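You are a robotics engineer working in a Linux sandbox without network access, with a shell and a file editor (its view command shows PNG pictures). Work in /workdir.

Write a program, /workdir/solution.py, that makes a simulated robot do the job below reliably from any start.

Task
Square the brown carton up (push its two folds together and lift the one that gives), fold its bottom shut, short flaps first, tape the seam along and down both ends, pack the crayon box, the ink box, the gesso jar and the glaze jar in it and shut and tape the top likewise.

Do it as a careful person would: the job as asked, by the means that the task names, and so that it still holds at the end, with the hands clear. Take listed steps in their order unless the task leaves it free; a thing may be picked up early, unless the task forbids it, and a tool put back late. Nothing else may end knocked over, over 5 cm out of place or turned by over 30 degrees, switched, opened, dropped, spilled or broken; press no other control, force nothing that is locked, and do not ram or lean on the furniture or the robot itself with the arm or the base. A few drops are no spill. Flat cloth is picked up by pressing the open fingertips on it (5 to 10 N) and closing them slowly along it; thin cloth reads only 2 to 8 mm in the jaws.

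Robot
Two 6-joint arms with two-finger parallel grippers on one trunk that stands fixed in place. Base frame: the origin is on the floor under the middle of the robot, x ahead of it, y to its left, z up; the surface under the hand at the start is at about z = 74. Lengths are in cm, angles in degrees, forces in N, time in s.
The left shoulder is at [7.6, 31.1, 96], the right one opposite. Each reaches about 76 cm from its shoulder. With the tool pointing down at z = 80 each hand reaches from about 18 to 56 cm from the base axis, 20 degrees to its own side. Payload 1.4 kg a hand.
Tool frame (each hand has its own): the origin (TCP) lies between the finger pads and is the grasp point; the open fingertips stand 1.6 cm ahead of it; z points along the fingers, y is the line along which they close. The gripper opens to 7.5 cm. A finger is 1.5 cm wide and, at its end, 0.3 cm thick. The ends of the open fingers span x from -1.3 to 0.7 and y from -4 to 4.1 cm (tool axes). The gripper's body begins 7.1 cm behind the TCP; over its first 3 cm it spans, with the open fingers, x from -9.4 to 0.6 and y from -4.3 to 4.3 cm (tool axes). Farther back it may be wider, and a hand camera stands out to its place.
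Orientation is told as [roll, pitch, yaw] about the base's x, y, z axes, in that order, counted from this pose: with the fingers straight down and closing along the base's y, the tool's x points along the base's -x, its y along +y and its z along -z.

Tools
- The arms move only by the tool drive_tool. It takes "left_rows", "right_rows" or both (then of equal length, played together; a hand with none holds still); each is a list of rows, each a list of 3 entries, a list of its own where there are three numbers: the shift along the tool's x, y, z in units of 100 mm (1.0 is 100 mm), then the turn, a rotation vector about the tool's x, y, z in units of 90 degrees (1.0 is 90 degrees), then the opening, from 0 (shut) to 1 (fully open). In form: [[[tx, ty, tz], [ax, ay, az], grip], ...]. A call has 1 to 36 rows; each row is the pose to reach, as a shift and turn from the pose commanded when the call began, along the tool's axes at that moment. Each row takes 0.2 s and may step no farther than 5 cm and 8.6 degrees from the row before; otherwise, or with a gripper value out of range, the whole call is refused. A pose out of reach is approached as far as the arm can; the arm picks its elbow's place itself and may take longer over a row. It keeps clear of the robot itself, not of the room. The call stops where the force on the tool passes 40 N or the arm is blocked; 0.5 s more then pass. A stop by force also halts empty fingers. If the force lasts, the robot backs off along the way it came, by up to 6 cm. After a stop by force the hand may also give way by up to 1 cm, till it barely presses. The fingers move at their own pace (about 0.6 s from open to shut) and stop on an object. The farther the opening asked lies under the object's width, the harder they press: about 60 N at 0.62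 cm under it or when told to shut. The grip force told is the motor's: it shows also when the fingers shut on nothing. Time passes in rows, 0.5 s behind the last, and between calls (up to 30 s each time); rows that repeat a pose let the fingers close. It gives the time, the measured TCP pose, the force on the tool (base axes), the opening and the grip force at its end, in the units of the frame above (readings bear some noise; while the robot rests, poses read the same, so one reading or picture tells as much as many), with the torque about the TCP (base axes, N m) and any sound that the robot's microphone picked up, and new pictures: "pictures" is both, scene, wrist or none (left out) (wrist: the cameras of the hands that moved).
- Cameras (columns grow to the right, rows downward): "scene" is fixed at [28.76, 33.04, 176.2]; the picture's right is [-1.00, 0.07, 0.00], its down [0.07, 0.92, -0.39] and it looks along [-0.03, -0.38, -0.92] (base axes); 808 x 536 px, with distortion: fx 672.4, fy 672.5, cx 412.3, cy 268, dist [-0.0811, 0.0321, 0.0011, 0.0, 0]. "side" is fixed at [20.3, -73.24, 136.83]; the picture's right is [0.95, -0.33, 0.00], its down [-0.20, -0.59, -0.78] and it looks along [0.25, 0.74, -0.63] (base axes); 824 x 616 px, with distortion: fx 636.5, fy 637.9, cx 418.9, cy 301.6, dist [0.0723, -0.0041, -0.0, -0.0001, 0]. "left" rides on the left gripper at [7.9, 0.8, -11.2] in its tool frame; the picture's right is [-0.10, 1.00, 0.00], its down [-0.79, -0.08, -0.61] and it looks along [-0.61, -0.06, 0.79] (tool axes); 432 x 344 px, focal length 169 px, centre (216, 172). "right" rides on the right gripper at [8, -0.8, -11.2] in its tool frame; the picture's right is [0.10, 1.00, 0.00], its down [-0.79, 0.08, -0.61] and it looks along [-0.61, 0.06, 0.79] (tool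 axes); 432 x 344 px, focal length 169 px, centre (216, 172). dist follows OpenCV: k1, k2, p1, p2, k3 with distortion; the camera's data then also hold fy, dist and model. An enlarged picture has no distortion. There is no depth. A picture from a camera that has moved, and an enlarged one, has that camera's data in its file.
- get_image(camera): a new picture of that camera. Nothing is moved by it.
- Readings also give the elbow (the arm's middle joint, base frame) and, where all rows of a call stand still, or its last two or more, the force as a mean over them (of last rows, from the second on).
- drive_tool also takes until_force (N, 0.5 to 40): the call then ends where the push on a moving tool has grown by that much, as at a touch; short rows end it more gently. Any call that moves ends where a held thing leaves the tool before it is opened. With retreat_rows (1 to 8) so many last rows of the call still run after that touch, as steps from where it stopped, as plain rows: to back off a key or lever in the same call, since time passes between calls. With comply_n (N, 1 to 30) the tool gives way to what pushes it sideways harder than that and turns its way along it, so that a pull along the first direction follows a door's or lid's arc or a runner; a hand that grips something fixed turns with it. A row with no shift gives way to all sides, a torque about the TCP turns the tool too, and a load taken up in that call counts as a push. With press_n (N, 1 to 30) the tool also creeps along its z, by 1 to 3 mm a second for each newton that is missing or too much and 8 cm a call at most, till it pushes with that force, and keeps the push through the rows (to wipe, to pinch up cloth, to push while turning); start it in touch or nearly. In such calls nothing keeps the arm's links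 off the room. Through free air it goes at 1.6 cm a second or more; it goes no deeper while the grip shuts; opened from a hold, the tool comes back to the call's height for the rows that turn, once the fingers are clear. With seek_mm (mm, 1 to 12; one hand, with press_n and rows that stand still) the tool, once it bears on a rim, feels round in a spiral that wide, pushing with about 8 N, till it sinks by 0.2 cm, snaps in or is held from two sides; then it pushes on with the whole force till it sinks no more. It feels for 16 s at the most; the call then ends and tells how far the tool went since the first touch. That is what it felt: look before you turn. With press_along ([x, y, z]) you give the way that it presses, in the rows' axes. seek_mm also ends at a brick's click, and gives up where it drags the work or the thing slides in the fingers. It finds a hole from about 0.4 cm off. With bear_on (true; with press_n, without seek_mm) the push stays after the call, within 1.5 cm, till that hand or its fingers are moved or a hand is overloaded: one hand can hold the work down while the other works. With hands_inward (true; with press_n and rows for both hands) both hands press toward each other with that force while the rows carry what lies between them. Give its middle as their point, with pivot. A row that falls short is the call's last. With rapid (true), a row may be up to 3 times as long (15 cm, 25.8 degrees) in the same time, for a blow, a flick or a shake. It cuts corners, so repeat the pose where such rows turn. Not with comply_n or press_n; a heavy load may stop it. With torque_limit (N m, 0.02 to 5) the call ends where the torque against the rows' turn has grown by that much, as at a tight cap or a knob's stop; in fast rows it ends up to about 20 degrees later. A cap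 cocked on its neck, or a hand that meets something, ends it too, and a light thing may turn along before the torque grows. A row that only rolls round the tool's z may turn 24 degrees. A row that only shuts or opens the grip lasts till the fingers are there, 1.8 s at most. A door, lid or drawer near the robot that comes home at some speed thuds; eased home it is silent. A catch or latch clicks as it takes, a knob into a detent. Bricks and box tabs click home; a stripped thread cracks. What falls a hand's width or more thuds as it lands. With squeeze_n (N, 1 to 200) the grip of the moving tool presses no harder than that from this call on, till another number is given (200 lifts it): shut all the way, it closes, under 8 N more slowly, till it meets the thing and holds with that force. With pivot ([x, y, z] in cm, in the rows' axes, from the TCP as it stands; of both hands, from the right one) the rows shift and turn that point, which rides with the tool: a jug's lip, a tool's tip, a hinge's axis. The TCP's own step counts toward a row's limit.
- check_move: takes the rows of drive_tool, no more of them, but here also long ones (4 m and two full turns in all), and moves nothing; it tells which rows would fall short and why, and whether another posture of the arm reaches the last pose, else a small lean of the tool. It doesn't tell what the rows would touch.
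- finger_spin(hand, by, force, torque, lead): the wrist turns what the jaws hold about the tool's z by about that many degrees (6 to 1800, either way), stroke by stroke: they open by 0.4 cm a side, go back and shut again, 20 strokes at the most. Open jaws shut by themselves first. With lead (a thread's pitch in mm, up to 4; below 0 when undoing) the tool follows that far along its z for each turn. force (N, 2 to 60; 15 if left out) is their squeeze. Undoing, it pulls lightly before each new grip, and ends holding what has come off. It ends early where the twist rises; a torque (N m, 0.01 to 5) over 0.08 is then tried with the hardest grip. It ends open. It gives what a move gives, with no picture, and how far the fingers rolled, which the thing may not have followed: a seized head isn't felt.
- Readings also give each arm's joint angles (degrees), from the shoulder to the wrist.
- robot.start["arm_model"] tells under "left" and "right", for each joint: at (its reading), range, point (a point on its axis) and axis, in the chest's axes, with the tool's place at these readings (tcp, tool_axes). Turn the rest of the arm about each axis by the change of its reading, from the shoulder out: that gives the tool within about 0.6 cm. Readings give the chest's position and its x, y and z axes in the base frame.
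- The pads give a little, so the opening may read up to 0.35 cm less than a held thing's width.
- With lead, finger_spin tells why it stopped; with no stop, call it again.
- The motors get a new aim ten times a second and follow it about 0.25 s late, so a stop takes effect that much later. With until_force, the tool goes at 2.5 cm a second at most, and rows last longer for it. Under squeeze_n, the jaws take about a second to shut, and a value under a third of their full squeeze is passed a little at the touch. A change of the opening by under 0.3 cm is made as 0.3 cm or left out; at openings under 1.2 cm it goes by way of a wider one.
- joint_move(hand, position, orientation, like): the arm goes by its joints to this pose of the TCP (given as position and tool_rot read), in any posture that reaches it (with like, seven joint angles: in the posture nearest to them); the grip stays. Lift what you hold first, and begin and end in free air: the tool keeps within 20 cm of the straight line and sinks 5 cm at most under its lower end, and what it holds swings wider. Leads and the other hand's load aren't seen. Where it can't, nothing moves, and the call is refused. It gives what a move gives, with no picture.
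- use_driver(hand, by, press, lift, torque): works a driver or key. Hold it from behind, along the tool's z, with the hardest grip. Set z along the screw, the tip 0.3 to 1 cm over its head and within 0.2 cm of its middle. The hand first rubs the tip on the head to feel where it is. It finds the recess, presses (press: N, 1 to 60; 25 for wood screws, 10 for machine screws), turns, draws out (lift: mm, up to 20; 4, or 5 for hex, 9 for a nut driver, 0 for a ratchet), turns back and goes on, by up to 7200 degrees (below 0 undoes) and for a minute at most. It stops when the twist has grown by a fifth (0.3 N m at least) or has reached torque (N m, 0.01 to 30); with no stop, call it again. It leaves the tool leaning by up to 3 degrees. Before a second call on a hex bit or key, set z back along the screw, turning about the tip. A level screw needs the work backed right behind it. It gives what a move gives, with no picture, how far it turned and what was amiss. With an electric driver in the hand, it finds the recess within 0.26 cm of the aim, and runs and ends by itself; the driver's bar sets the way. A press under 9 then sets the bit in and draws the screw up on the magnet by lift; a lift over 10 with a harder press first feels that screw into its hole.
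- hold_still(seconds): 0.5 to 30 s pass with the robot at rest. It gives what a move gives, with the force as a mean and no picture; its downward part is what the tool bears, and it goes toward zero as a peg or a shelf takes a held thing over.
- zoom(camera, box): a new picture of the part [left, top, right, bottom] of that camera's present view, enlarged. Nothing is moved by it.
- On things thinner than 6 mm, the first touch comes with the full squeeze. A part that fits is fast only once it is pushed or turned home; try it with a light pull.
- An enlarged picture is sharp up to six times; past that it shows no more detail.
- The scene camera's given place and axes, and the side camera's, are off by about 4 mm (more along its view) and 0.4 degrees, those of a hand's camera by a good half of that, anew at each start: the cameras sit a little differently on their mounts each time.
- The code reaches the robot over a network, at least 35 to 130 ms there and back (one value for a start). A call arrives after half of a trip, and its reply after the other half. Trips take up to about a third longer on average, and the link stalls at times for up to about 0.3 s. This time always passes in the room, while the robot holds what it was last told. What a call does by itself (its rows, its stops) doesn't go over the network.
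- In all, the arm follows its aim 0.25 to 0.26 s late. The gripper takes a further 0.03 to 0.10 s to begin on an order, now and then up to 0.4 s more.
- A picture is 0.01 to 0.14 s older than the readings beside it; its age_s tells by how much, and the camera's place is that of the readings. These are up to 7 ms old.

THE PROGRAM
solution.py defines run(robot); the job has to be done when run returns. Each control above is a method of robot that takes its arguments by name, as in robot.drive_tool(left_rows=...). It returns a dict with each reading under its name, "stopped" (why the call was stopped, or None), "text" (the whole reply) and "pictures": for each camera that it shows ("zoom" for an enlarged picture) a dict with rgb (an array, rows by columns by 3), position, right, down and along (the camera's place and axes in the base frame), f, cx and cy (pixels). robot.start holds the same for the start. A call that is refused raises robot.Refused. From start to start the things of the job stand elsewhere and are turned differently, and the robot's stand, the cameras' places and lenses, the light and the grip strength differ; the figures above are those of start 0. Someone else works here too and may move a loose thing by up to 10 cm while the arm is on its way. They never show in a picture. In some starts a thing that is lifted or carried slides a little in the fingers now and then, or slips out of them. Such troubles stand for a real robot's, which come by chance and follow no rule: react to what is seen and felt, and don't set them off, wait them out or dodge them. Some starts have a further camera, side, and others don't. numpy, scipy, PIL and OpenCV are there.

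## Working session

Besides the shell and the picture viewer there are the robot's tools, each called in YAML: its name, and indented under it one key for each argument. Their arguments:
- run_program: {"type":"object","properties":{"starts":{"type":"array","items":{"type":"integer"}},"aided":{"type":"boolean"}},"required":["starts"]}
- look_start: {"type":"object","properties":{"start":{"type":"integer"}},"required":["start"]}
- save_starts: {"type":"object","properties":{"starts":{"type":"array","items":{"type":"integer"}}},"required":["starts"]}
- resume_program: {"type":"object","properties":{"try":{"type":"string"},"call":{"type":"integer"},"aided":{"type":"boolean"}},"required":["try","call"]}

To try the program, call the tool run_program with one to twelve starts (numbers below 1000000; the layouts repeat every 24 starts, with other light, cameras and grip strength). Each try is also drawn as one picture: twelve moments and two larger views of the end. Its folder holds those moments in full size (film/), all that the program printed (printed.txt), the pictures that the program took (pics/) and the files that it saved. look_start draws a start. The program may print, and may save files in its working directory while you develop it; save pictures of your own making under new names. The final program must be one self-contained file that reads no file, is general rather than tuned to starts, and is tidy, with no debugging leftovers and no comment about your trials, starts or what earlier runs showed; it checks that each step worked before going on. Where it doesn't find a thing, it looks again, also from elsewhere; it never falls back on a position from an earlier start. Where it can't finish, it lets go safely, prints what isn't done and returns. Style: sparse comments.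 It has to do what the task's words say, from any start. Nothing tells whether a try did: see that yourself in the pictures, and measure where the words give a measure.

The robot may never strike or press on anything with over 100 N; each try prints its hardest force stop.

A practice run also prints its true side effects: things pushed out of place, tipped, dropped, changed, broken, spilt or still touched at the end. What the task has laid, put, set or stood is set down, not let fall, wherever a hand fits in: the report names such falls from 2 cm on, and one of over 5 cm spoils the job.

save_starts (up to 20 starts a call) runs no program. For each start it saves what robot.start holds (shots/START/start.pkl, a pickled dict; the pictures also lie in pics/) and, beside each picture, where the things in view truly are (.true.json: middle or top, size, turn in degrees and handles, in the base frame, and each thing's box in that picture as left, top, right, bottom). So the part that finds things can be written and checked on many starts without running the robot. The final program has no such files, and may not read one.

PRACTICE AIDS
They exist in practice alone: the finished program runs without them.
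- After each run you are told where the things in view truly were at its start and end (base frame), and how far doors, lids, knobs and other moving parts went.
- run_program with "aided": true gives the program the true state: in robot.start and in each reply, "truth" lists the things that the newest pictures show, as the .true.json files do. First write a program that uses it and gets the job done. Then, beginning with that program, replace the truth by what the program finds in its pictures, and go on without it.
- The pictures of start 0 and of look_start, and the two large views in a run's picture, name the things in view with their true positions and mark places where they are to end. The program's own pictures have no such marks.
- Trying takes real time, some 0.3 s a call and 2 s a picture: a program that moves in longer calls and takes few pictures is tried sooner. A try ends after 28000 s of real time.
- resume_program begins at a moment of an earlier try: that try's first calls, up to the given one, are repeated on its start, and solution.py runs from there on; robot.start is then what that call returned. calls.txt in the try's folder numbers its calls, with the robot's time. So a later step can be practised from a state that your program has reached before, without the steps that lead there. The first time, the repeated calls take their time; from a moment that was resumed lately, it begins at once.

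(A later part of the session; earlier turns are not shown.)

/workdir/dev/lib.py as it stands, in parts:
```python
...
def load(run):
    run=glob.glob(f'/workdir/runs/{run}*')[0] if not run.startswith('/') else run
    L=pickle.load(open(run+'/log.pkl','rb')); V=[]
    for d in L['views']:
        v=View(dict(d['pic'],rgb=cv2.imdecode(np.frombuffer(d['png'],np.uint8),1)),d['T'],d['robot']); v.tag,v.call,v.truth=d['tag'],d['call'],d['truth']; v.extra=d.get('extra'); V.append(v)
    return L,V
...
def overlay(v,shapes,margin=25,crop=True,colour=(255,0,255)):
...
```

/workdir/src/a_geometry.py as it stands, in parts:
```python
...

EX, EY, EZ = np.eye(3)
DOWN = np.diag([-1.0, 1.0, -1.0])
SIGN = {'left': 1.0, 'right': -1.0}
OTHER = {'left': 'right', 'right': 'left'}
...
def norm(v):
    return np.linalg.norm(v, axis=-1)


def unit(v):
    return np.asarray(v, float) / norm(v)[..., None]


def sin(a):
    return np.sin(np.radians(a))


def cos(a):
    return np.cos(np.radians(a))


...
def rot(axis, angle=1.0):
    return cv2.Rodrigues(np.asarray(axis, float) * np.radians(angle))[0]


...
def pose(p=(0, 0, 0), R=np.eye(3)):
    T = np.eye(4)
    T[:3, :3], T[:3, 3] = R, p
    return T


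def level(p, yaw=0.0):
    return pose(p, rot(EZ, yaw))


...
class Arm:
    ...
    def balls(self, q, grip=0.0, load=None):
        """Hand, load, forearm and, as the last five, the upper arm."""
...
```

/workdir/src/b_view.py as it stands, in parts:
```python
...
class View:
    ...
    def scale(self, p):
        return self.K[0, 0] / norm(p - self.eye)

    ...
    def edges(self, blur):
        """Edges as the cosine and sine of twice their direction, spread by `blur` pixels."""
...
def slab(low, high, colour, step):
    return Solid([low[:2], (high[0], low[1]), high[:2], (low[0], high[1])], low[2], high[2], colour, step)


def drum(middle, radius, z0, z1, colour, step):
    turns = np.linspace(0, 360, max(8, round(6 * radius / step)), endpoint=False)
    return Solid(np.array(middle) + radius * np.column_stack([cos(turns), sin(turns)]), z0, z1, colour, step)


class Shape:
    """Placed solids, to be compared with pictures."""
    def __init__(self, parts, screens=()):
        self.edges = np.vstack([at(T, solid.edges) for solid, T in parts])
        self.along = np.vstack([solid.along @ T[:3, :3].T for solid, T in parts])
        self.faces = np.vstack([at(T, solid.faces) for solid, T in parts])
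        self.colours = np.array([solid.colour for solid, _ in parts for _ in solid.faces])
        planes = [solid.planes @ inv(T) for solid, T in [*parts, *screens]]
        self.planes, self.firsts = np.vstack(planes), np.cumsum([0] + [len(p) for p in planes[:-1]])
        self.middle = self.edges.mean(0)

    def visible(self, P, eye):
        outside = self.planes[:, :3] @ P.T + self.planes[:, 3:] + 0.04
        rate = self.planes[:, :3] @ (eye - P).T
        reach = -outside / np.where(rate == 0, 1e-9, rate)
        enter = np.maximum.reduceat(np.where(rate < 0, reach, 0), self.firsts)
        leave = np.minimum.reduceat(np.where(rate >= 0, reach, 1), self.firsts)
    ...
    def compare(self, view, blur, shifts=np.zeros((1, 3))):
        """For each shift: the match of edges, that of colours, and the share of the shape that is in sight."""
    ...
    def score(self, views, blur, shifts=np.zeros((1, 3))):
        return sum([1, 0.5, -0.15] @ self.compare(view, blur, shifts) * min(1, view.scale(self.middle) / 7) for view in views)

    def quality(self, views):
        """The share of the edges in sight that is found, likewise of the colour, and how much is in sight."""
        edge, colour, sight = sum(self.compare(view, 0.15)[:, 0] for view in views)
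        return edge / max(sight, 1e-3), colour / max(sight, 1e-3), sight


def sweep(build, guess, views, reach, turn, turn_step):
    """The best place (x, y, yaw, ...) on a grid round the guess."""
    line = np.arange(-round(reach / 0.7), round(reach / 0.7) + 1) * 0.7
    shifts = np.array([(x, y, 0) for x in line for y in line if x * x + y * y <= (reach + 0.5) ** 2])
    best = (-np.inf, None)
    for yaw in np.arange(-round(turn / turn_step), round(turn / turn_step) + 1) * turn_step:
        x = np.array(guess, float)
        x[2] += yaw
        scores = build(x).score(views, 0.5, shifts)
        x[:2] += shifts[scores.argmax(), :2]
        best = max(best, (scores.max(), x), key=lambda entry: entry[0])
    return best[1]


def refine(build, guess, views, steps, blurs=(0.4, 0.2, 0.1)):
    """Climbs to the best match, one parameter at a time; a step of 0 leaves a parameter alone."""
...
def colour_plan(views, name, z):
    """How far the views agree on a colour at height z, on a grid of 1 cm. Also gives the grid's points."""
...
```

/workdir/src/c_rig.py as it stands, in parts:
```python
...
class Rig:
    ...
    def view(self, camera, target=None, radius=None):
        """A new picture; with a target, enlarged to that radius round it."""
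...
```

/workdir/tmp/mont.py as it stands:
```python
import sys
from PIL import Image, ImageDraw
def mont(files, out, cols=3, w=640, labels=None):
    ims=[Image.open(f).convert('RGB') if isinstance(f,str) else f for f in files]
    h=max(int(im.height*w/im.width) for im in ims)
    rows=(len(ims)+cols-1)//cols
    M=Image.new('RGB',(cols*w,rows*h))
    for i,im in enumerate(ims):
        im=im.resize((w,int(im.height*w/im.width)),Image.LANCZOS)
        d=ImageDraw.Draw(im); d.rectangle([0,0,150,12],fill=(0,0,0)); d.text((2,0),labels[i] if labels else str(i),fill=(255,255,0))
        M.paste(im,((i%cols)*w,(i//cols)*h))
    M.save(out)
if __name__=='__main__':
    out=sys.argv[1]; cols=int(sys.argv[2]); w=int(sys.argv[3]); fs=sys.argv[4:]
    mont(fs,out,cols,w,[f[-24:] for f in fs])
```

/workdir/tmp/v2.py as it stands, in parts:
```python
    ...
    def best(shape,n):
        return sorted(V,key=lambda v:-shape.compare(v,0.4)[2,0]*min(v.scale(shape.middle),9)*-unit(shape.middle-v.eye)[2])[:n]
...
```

```bash
cd /workdir; cat > src/e_things.py <<'E'


# ---------------------------------------------------------------- the things

class Thing:
    """Something that rests on the table. Its state `x` begins with x, y, yaw and the table's height."""

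    def __init__(self, name, parts, colour, top, spin):
        self.name, self.solids, self.colour, self.top, self.spin = name, parts, colour, top, spin
        self.x = np.zeros(4)
        self.steps = [1, 1, spin, 0]

    def frame(self, x=None):
        x = self.x if x is None else x
        return level([x[0], x[1], x[3]], x[2])

    def parts(self, x=None):
        return [(solid, self.frame(x) @ T) for solid, T in self.solids]

    def shape(self, x=None, screens=()):
        return Shape(self.parts(x), screens)

    def fit(self, views, reach, turn, screens=(), steps=None):
        """The state near the known one that suits the pictures best, and how well it does."""
        build = lambda x: self.shape(x, screens)
        views = clearest(build(self.x), views, 5)
        x = sweep(build, self.x, views[:3], reach, turn if self.spin else 0, self.spin or 1)
        x = refine(build, x, views, steps or self.steps)
        edge, colour, sight = build(x).quality(views)
        return x, (edge if sight > 0.25 and (colour > 0.1 or not self.colour) else 0.0)


def box(name, size, colour):
    half = np.array(size) / 2
    return Thing(name, [(slab(-half, half, colour, 0.5), pose(half * EZ))], colour, size[2], 10)


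def jar(name, colour):
    return Thing(name, [(drum((0, 0), 2.5, 0, 4, colour, 0.5), np.eye(4))], colour, 4.0, 0)


def leaflet():
    return Thing('leaflet', [(slab((0, -21, -0.3), (32.6, 21, 0), None, 1.5), pose(R=rot(EY, -54)))], None, 26.5, 3)


# The tape gun about the middle of its roll, x from the handle toward the roller.
HANDLE, ROLLER, GUN_RISE = np.array([-12.6, -2.6, 0.0]), np.array([10.55, -6.0, 0.0]), 2.8
GUN_SOLIDS = [slab(HANDLE - [6.4, 0.98, 1.55], HANDLE + [6.4, 0.98, 1.7], 'red', 0.7), drum((0, 0), 5.35, -2.4, 2.4, 'tape', 0.7),
              drum((0, 0), 3.77, -2.5, 2.5, 'red', 0.7), drum(ROLLER[:2], 1.15, -2.45, 2.45, 'dark', 0.5)]
GUN_BALLS = np.array([(x, -2.6, 0, 2.0) for x in (-17.4, -14.6, -11.6, -8.6, -5.6)]
                     + [(3 * cos(a), 3 * sin(a), 0, 2.9) for a in range(0, 360, 52)]
                     + [(*p, z, 1.5) for p in ((6.4, -4.1), (6.4, -1.6), (10.3, -5.6)) for z in (-1.5, 1.4)] + [(9.4, -3.4, -1.7, 1.1)])


def tape_gun():
    return Thing('tape gun', [(solid, pose(GUN_RISE * EZ)) for solid in GUN_SOLIDS], 'red', 5.3, 4)


LENGTH, WIDTH, HEIGHT, FLAP, BOARD = 22.0, 16.0, 10.1, 8.0, 0.35
FAR, RIGHT, NEAR, LEFT = range(4)
WALLS = {size: slab((0, -HEIGHT / 2, 0), (size, HEIGHT / 2, BOARD), 'card', 1.0) for size in (LENGTH, WIDTH)}
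FLAPS = {size: slab((0.3, 0, 0), (size - 0.3, FLAP, BOARD), 'card', 1.0) for size in (LENGTH, WIDTH)}


class Carton(Thing):
    """Its state goes on with the corner's angle (90 is square) and how far each upper flap is folded in.

    While it lies on its side, the flaps that point away from the robot count as the upper ones.
    """

    def __init__(self):
        super().__init__('carton', [], 'card', 1.0, 3)
        self.x = np.array([0, 0, 0, 0, 2.0, 0, 0, 0, 0])
        self.lying, self.lower = True, np.zeros(4)
        self.steps = [1, 1, 3, 0, 4, 0, 0, 0, 0]

    def frame(self, x=None):
        """About its middle: y along it, z through it toward the upper flaps."""
        x = self.x if x is None else x
        if self.lying:
            return super().frame(x) @ pose((BOARD + WIDTH / 2 * sin(x[4])) * EZ, rot(EY, 90))
        return super().frame(x) @ pose((HEIGHT / 2 + max(BOARD, FLAP * cos(self.lower[FAR]))) * EZ)

    def rim(self):
        return self.frame() @ pose(HEIGHT / 2 * EZ)

    def parts(self, x=None):
        x = self.x if x is None else x
        across = np.array([-sin(x[4]), -cos(x[4]), 0]) * WIDTH
        T, start, parts = self.frame(x), (LENGTH * EY - across) / 2, []
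        for side, size, up, down in zip((-LENGTH * EY, across, LENGTH * EY, -across), (LENGTH, WIDTH) * 2, x[5:], self.lower):
            wall = T @ pose(start, np.column_stack([unit(side), -EZ, np.cross(EZ, unit(side))]))
            hinge = HEIGHT / 2 - (BOARD if size == WIDTH else 0)
            parts += [(WALLS[size], wall), (FLAPS[size], wall @ pose([0, hinge, 0], rot(EX, -down))),
                      (FLAPS[size], wall @ pose([size, -hinge, 0], rot(EZ, 180) @ rot(EX, -up)))]
            start = start + side
        return parts

    def scan(self, views, index, values):
        """Sets one angle of the state to whichever of the values suits the pictures best."""
        trials = np.tile(self.x, (len(values), 1))
        trials[:, index] = values
        self.x = max(trials, key=lambda x: self.shape(x).score(views, 0.3)[0])

    def tip_over(self):
        if self.lying:
            self.x[5:], self.lower = self.lower, self.x[5:].copy()
        self.lying = not self.lying
E
python3 - <<'E'
import re
s=open('/workdir/src/b_view.py').read()
s=s.replace('''        self.middle = self.edges.mean(0)

''','''        self.middle = self.edges.mean(0)

    def gap(self, balls):
        outside = self.planes[:, :3] @ balls[:, :3].T + self.planes[:, 3:]
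        return (np.maximum.reduceat(outside, self.firsts) - balls[:, 3]).min()

''')
s=s.replace('''def sweep(build''','''def clearest(shape, views, count):
    worth = lambda view: shape.compare(view, 0.4)[2, 0] * min(view.scale(shape.middle), 9) * unit(view.eye - shape.middle)[2]
    return sorted(views, key=worth, reverse=True)[:count]


def sweep(build''')
open('/workdir/src/b_view.py','w').write(s)
s=open('/workdir/src/a_geometry.py').read()
s=s.replace("EX, EY, EZ = np.eye(3)\n","EX, EY, EZ = np.eye(3)\nZERO = np.zeros(3)\n")
open('/workdir/src/a_geometry.py','w').write(s)
E
cat > tmp/v4.py <<'E'
exec(open('/workdir/dev/lib.py').read())
def peaks(views,name,z,size,mask,count):
    votes,grid=colour_plan(views,name,z)
    votes=ndimage.uniform_filter(votes*mask(grid),size); out=[]
    for _ in range(count):
        p=grid.reshape(-1,2)[votes.argmax()]; out.append(p); votes[norm(grid-p)<7]=0
    return out
ims=[]
for k in sys.argv[1:]:
    L,V=load(f'043_start{k}'); T=V[-1].truth; t0=time.time()
    mat,P=colour_plan(V,'mat',74)
    cells=np.argwhere(ndimage.binary_opening(mat>0.6))
    hull=cv2.convexHull(cells[:,::-1].astype(np.int32)); on=cv2.fillConvexPoly(np.zeros(mat.shape,np.uint8),hull,1)
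    front=P[on>0][:,0].min()
    c=Carton(); c.x[:2]=peaks(V,'card',75,(24,34),lambda g:on,1)[0]; c.x[3]=74; c.x,q=c.fit(V,6,30,steps=[1,1,3,1,0,0,0,0,0])
    lf=leaflet(); lf.x=np.array([c.x[0]+16,c.x[1],0,c.x[3]]); t0=time.time(); lf.x,ql=lf.fit(V,10,12)
    print(k,'front',front,'carton',c.x[:4],'%.2f'%q,'leaflet',lf.x,'%.2f'%ql,T.get('leaflet',{}).get('centre'),T.get('leaflet',{}).get('yaw'),'%.1f'%(time.time()-t0))
    g=tape_gun(); out=[]
    for p in peaks(V,'red',79.3,6,lambda g:1,3):
        g.x=np.r_[p,0,c.x[3]]; out.append(g.fit(V,3,180))
    print('    gun',[(x[:3].round(1).tolist(),round(q,2)) for x,q in out],'%.1f'%(time.time()-t0))
    ims.append(overlay(V[-2],[lf.shape(),c.shape()]))
mont(ims,'/workdir/tmp/m.png',4,480)
E
python3 tmp/v4.py 24 25 26 27 28 29 30 31 32 33 34 35
```

```text
24 front 23 carton [ 34.25 -16.85 -10.5   74.05] 0.55 leaflet [ 53.35 -16.55   0.75  74.05] 0.51 [64.1, -16.5, 87.3] -90.0 0.5
    gun [([50.0, -46.0, -4.0], np.float64(0.6)), ([41.6, -43.0, 5.0], 0.0), ([47.7, 13.0, 90.0], 0.0)] 5.0
25 front 33 carton [ 43.1  -16.15   7.65  74.1 ] 0.58 leaflet [ 64.65 -15.1   -3.45  74.1 ] 0.29 [74.1, -16.5, 87.3] -90.0 0.4
    gun [([52.9, -46.3, -3.6], np.float64(0.64)), ([42.0, -47.2, 155.8], 0.0), ([37.2, -46.5, 151.2], 0.0)] 4.7
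26 front 38 carton [ 45.7  -19.55  10.35  73.75] 0.60 leaflet [ 68.25 -17.3   -1.65  73.75] 0.45 [78.7, -17.2, 87.3] -91.0 0.5
    gun [([59.6, -46.0, 3.6], np.float64(0.67)), ([42.4, -44.9, -161.6], 0.0), ([64.4, 10.3, 90.4], 0.0)] 4.5
27 front 33 carton [ 48.05 -11.55  -0.6   74.05] 0.65 leaflet [ 63.65 -11.9   -0.3   74.05] 0.43 [74.1, -11.5, 87.3] -90.0 0.4
    gun [([54.0, -40.0, -0.2], np.float64(0.67)), ([38.8, -41.6, -82.8], 0.0), ([64.5, 19.6, -164.8], 0.0)] 4.8
28 front 38 carton [ 51.25 -12.55   2.55  73.9 ] 0.56 leaflet [ 64.95 -11.6   -0.15  73.9 ] 0.40 [79.1, -11.5, 87.3] -90.0 0.4
    gun [([67.6, -40.9, -3.2], np.float64(0.63)), ([57.2, -41.4, 24.4], 0.0), ([70.1, 18.8, -163.2], 0.0)] 4.9
29 front 28 carton [ 43.3 -20.9  -4.8  74. ] 0.67 leaflet [ 58.2  -16.75  -1.8   74.  ] 0.41 [68.4, -16.4, 87.3] -91.0 0.4
    gun [([48.2, -48.4, -1.6], np.float64(0.69)), ([37.8, -49.9, -178.0], 0.0), ([29.8, -47.0, -91.2], 0.0)] 4.7
30 front 32 carton [ 43.7 -15.6  -4.8  74.2] 0.56 leaflet [ 68.35 -13.65  -1.5   74.2 ] 0.28 [74.1, -11.5, 87.3] -90.0 0.5
    gun [([54.7, -41.7, -4.0], np.float64(0.62)), ([38.6, -40.8, -94.0], 0.0), ([64.1, 21.1, -163.6], 0.0)] 5.0
31 front 27 carton [ 42.55 -21.25  -0.45  74.  ] 0.57 leaflet [ 58.2 -21.3   0.   74. ] 0.38 [69.1, -21.5, 87.3] -90.0 0.4
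    gun [([48.6, -49.8, 0.4], np.float64(0.63)), ([39.0, -49.3, 43.6], 0.0), ([58.0, 7.0, 76.0], 0.0)] 4.3
32 front 38 carton [ 53.6  -26.55   0.3   73.55] 0.60 leaflet [ 69.35 -26.6   -3.15  73.55] 0.26 [79.1, -26.5, 87.3] -90.0 0.4
    gun [([59.4, -55.1, 0.2], np.float64(0.61)), ([46.5, -57.1, 64.0], 0.0), ([65.3, 0.2, 87.2], 0.0)] 4.5
33 front 34 carton [ 50.8  -15.45  -1.8   73.75] 0.67 leaflet [ 64.7  -11.6   -0.9   73.75] 0.40 [74.1, -11.5, 87.3] -90.0 0.4
    gun [([55.8, -40.7, 2.4], np.float64(0.68)), ([45.7, -42.0, 159.2], 0.0), ([63.3, 22.1, -170.0], 0.0)] 4.6
34 front 34 carton [ 49.35 -11.8    0.    74.  ] 0.55 leaflet [ 60.6 -11.9   0.   74. ] 0.37 [74.1, -11.5, 87.3] -90.0 0.4
    gun [([55.1, -40.4, -0.2], np.float64(0.68)), ([63.4, 22.6, -178.8], 0.0), ([38.1, -42.2, 160.8], 0.0)] 4.7
35 front 34 carton [ 44.6  -23.    19.95  73.8 ] 0.51 leaflet [ 60.5  -20.95  -0.15  73.8 ] 0.35 [74.1, -21.5, 87.3] -90.0 0.4
    gun [([62.9, -51.1, -5.4], np.float64(0.59)), ([52.1, -50.4, 174.0], 0.0), ([59.9, 13.1, -163.0], 0.0)] 4.6
```

View /workdir/tmp/m.png

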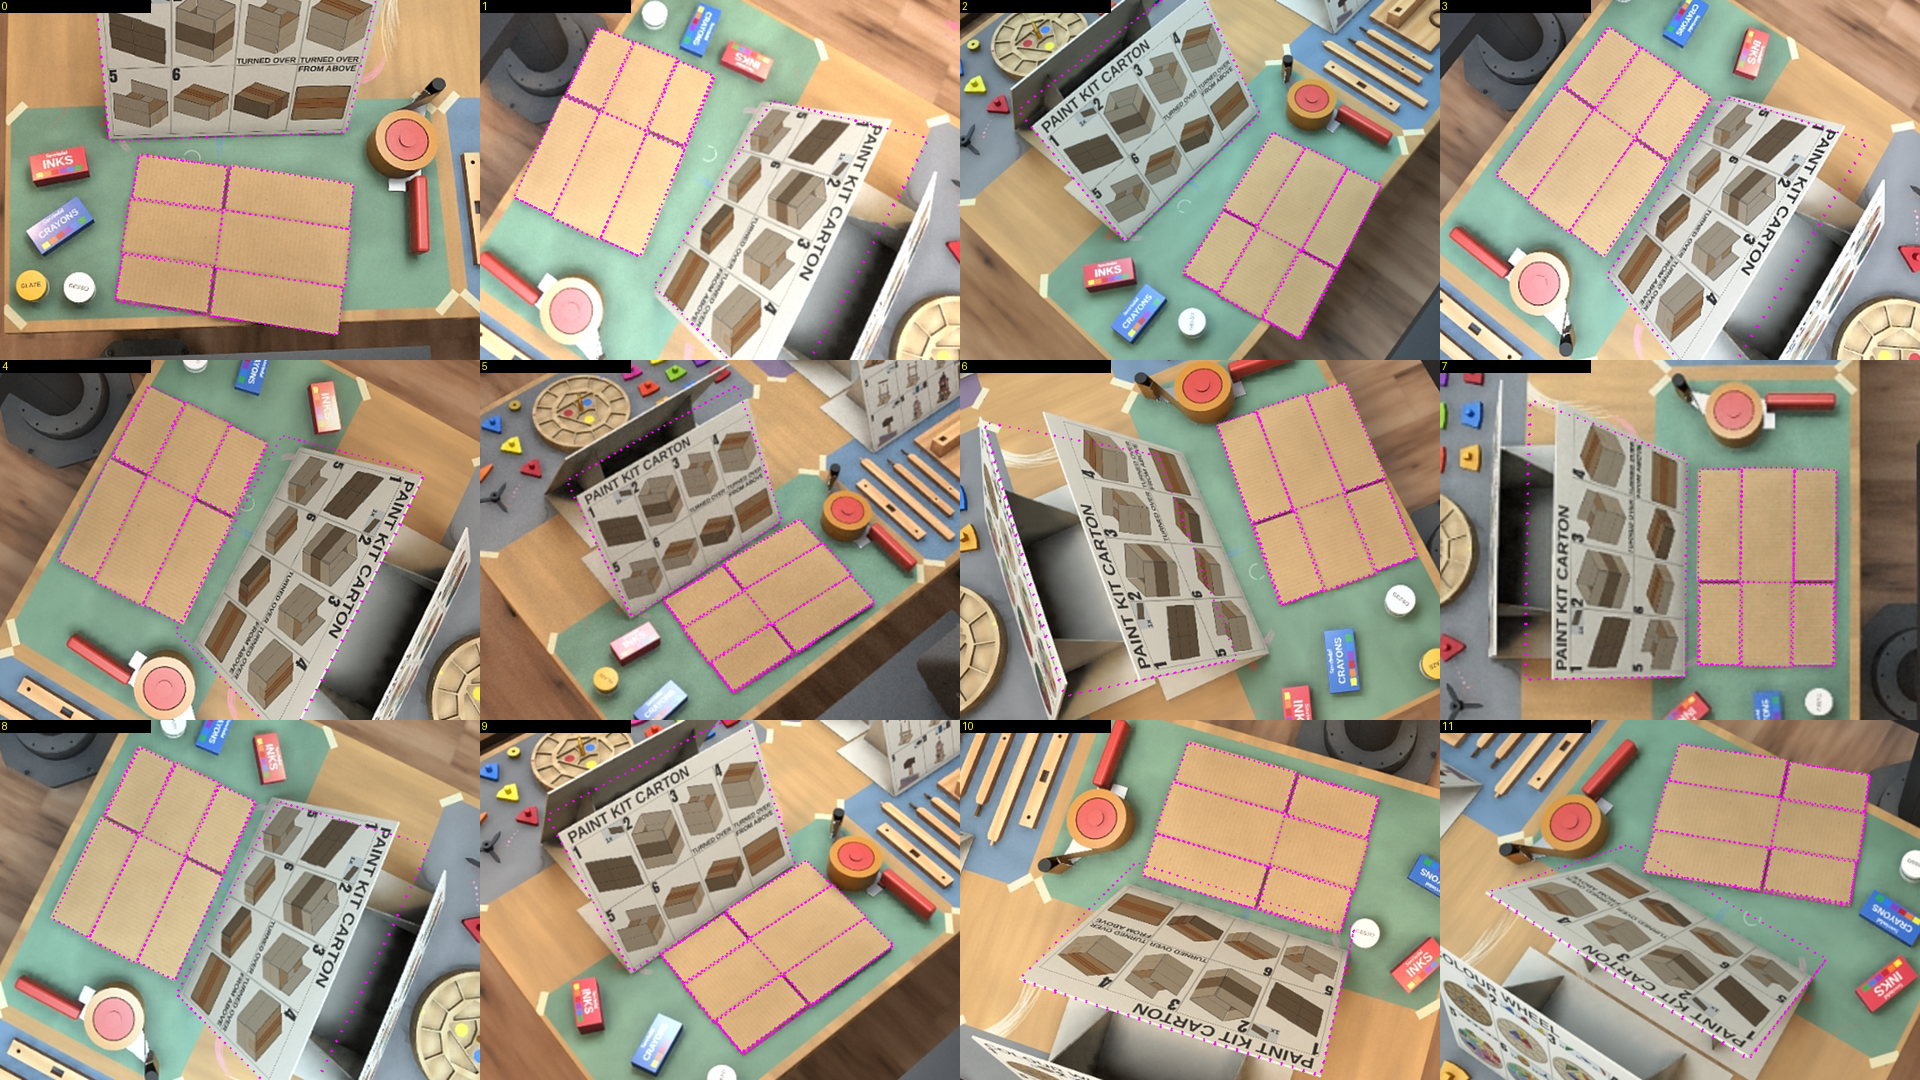

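```bash
cd /workdir; cat > tmp/v5.py <<'E'
exec(open('/workdir/dev/lib.py').read())
ims=[]
for k,x0,y0 in ((24,54.4,-16.5),(27,64.4,-11.5),(31,59.4,-21.5),(33,64.4,-11.5)):
    L,V=load(f'043_start{k}')
    b=lambda x:Shape([(slab((0,-x[5],-0.3),(x[4],x[5],0),None,1.5),level([x[0],x[1],74],x[2])@pose(R=rot(EY,-x[3])))])
    vs=clearest(b([x0,y0,0,60,30,21]),V,10)
    best=max(([x0+d,y0,0,a,l,21] for a in range(54,76,2) for l in np.arange(26,33,.7) for d in (-1,0,1)),key=lambda x:b(x).score(vs,0.5)[0])
    x=refine(b,best,vs,[1,1,2,2,1,1]); print(x,b(x).quality(vs))
    ims+= [overlay(V[-2],[b(x)]),overlay(vs[0],[b(x)])]
mont(ims,'/workdir/tmp/m.png',4,400)
E
python3 tmp/v5.py
```

```text
[ 53.45 -16.6    0.3   59.7   30.1   21.  ] (np.float64(0.7588255961724667), np.float64(0.0), np.float64(3.7941869410674074))
[ 63.7 -11.6  -0.4  59.7  30.3  21.1] (np.float64(0.810380996425513), np.float64(0.0), np.float64(4.272852909226644))
[ 58.2  -21.4    0.1   59.7   30.2   21.05] (np.float64(0.7649293850128439), np.float64(0.0), np.float64(4.603836481949081))
[ 64.65 -11.25   0.1   59.8   30.15  21.  ] (np.float64(0.7590535053957456), np.float64(0.0), np.float64(4.516472623490447))
```

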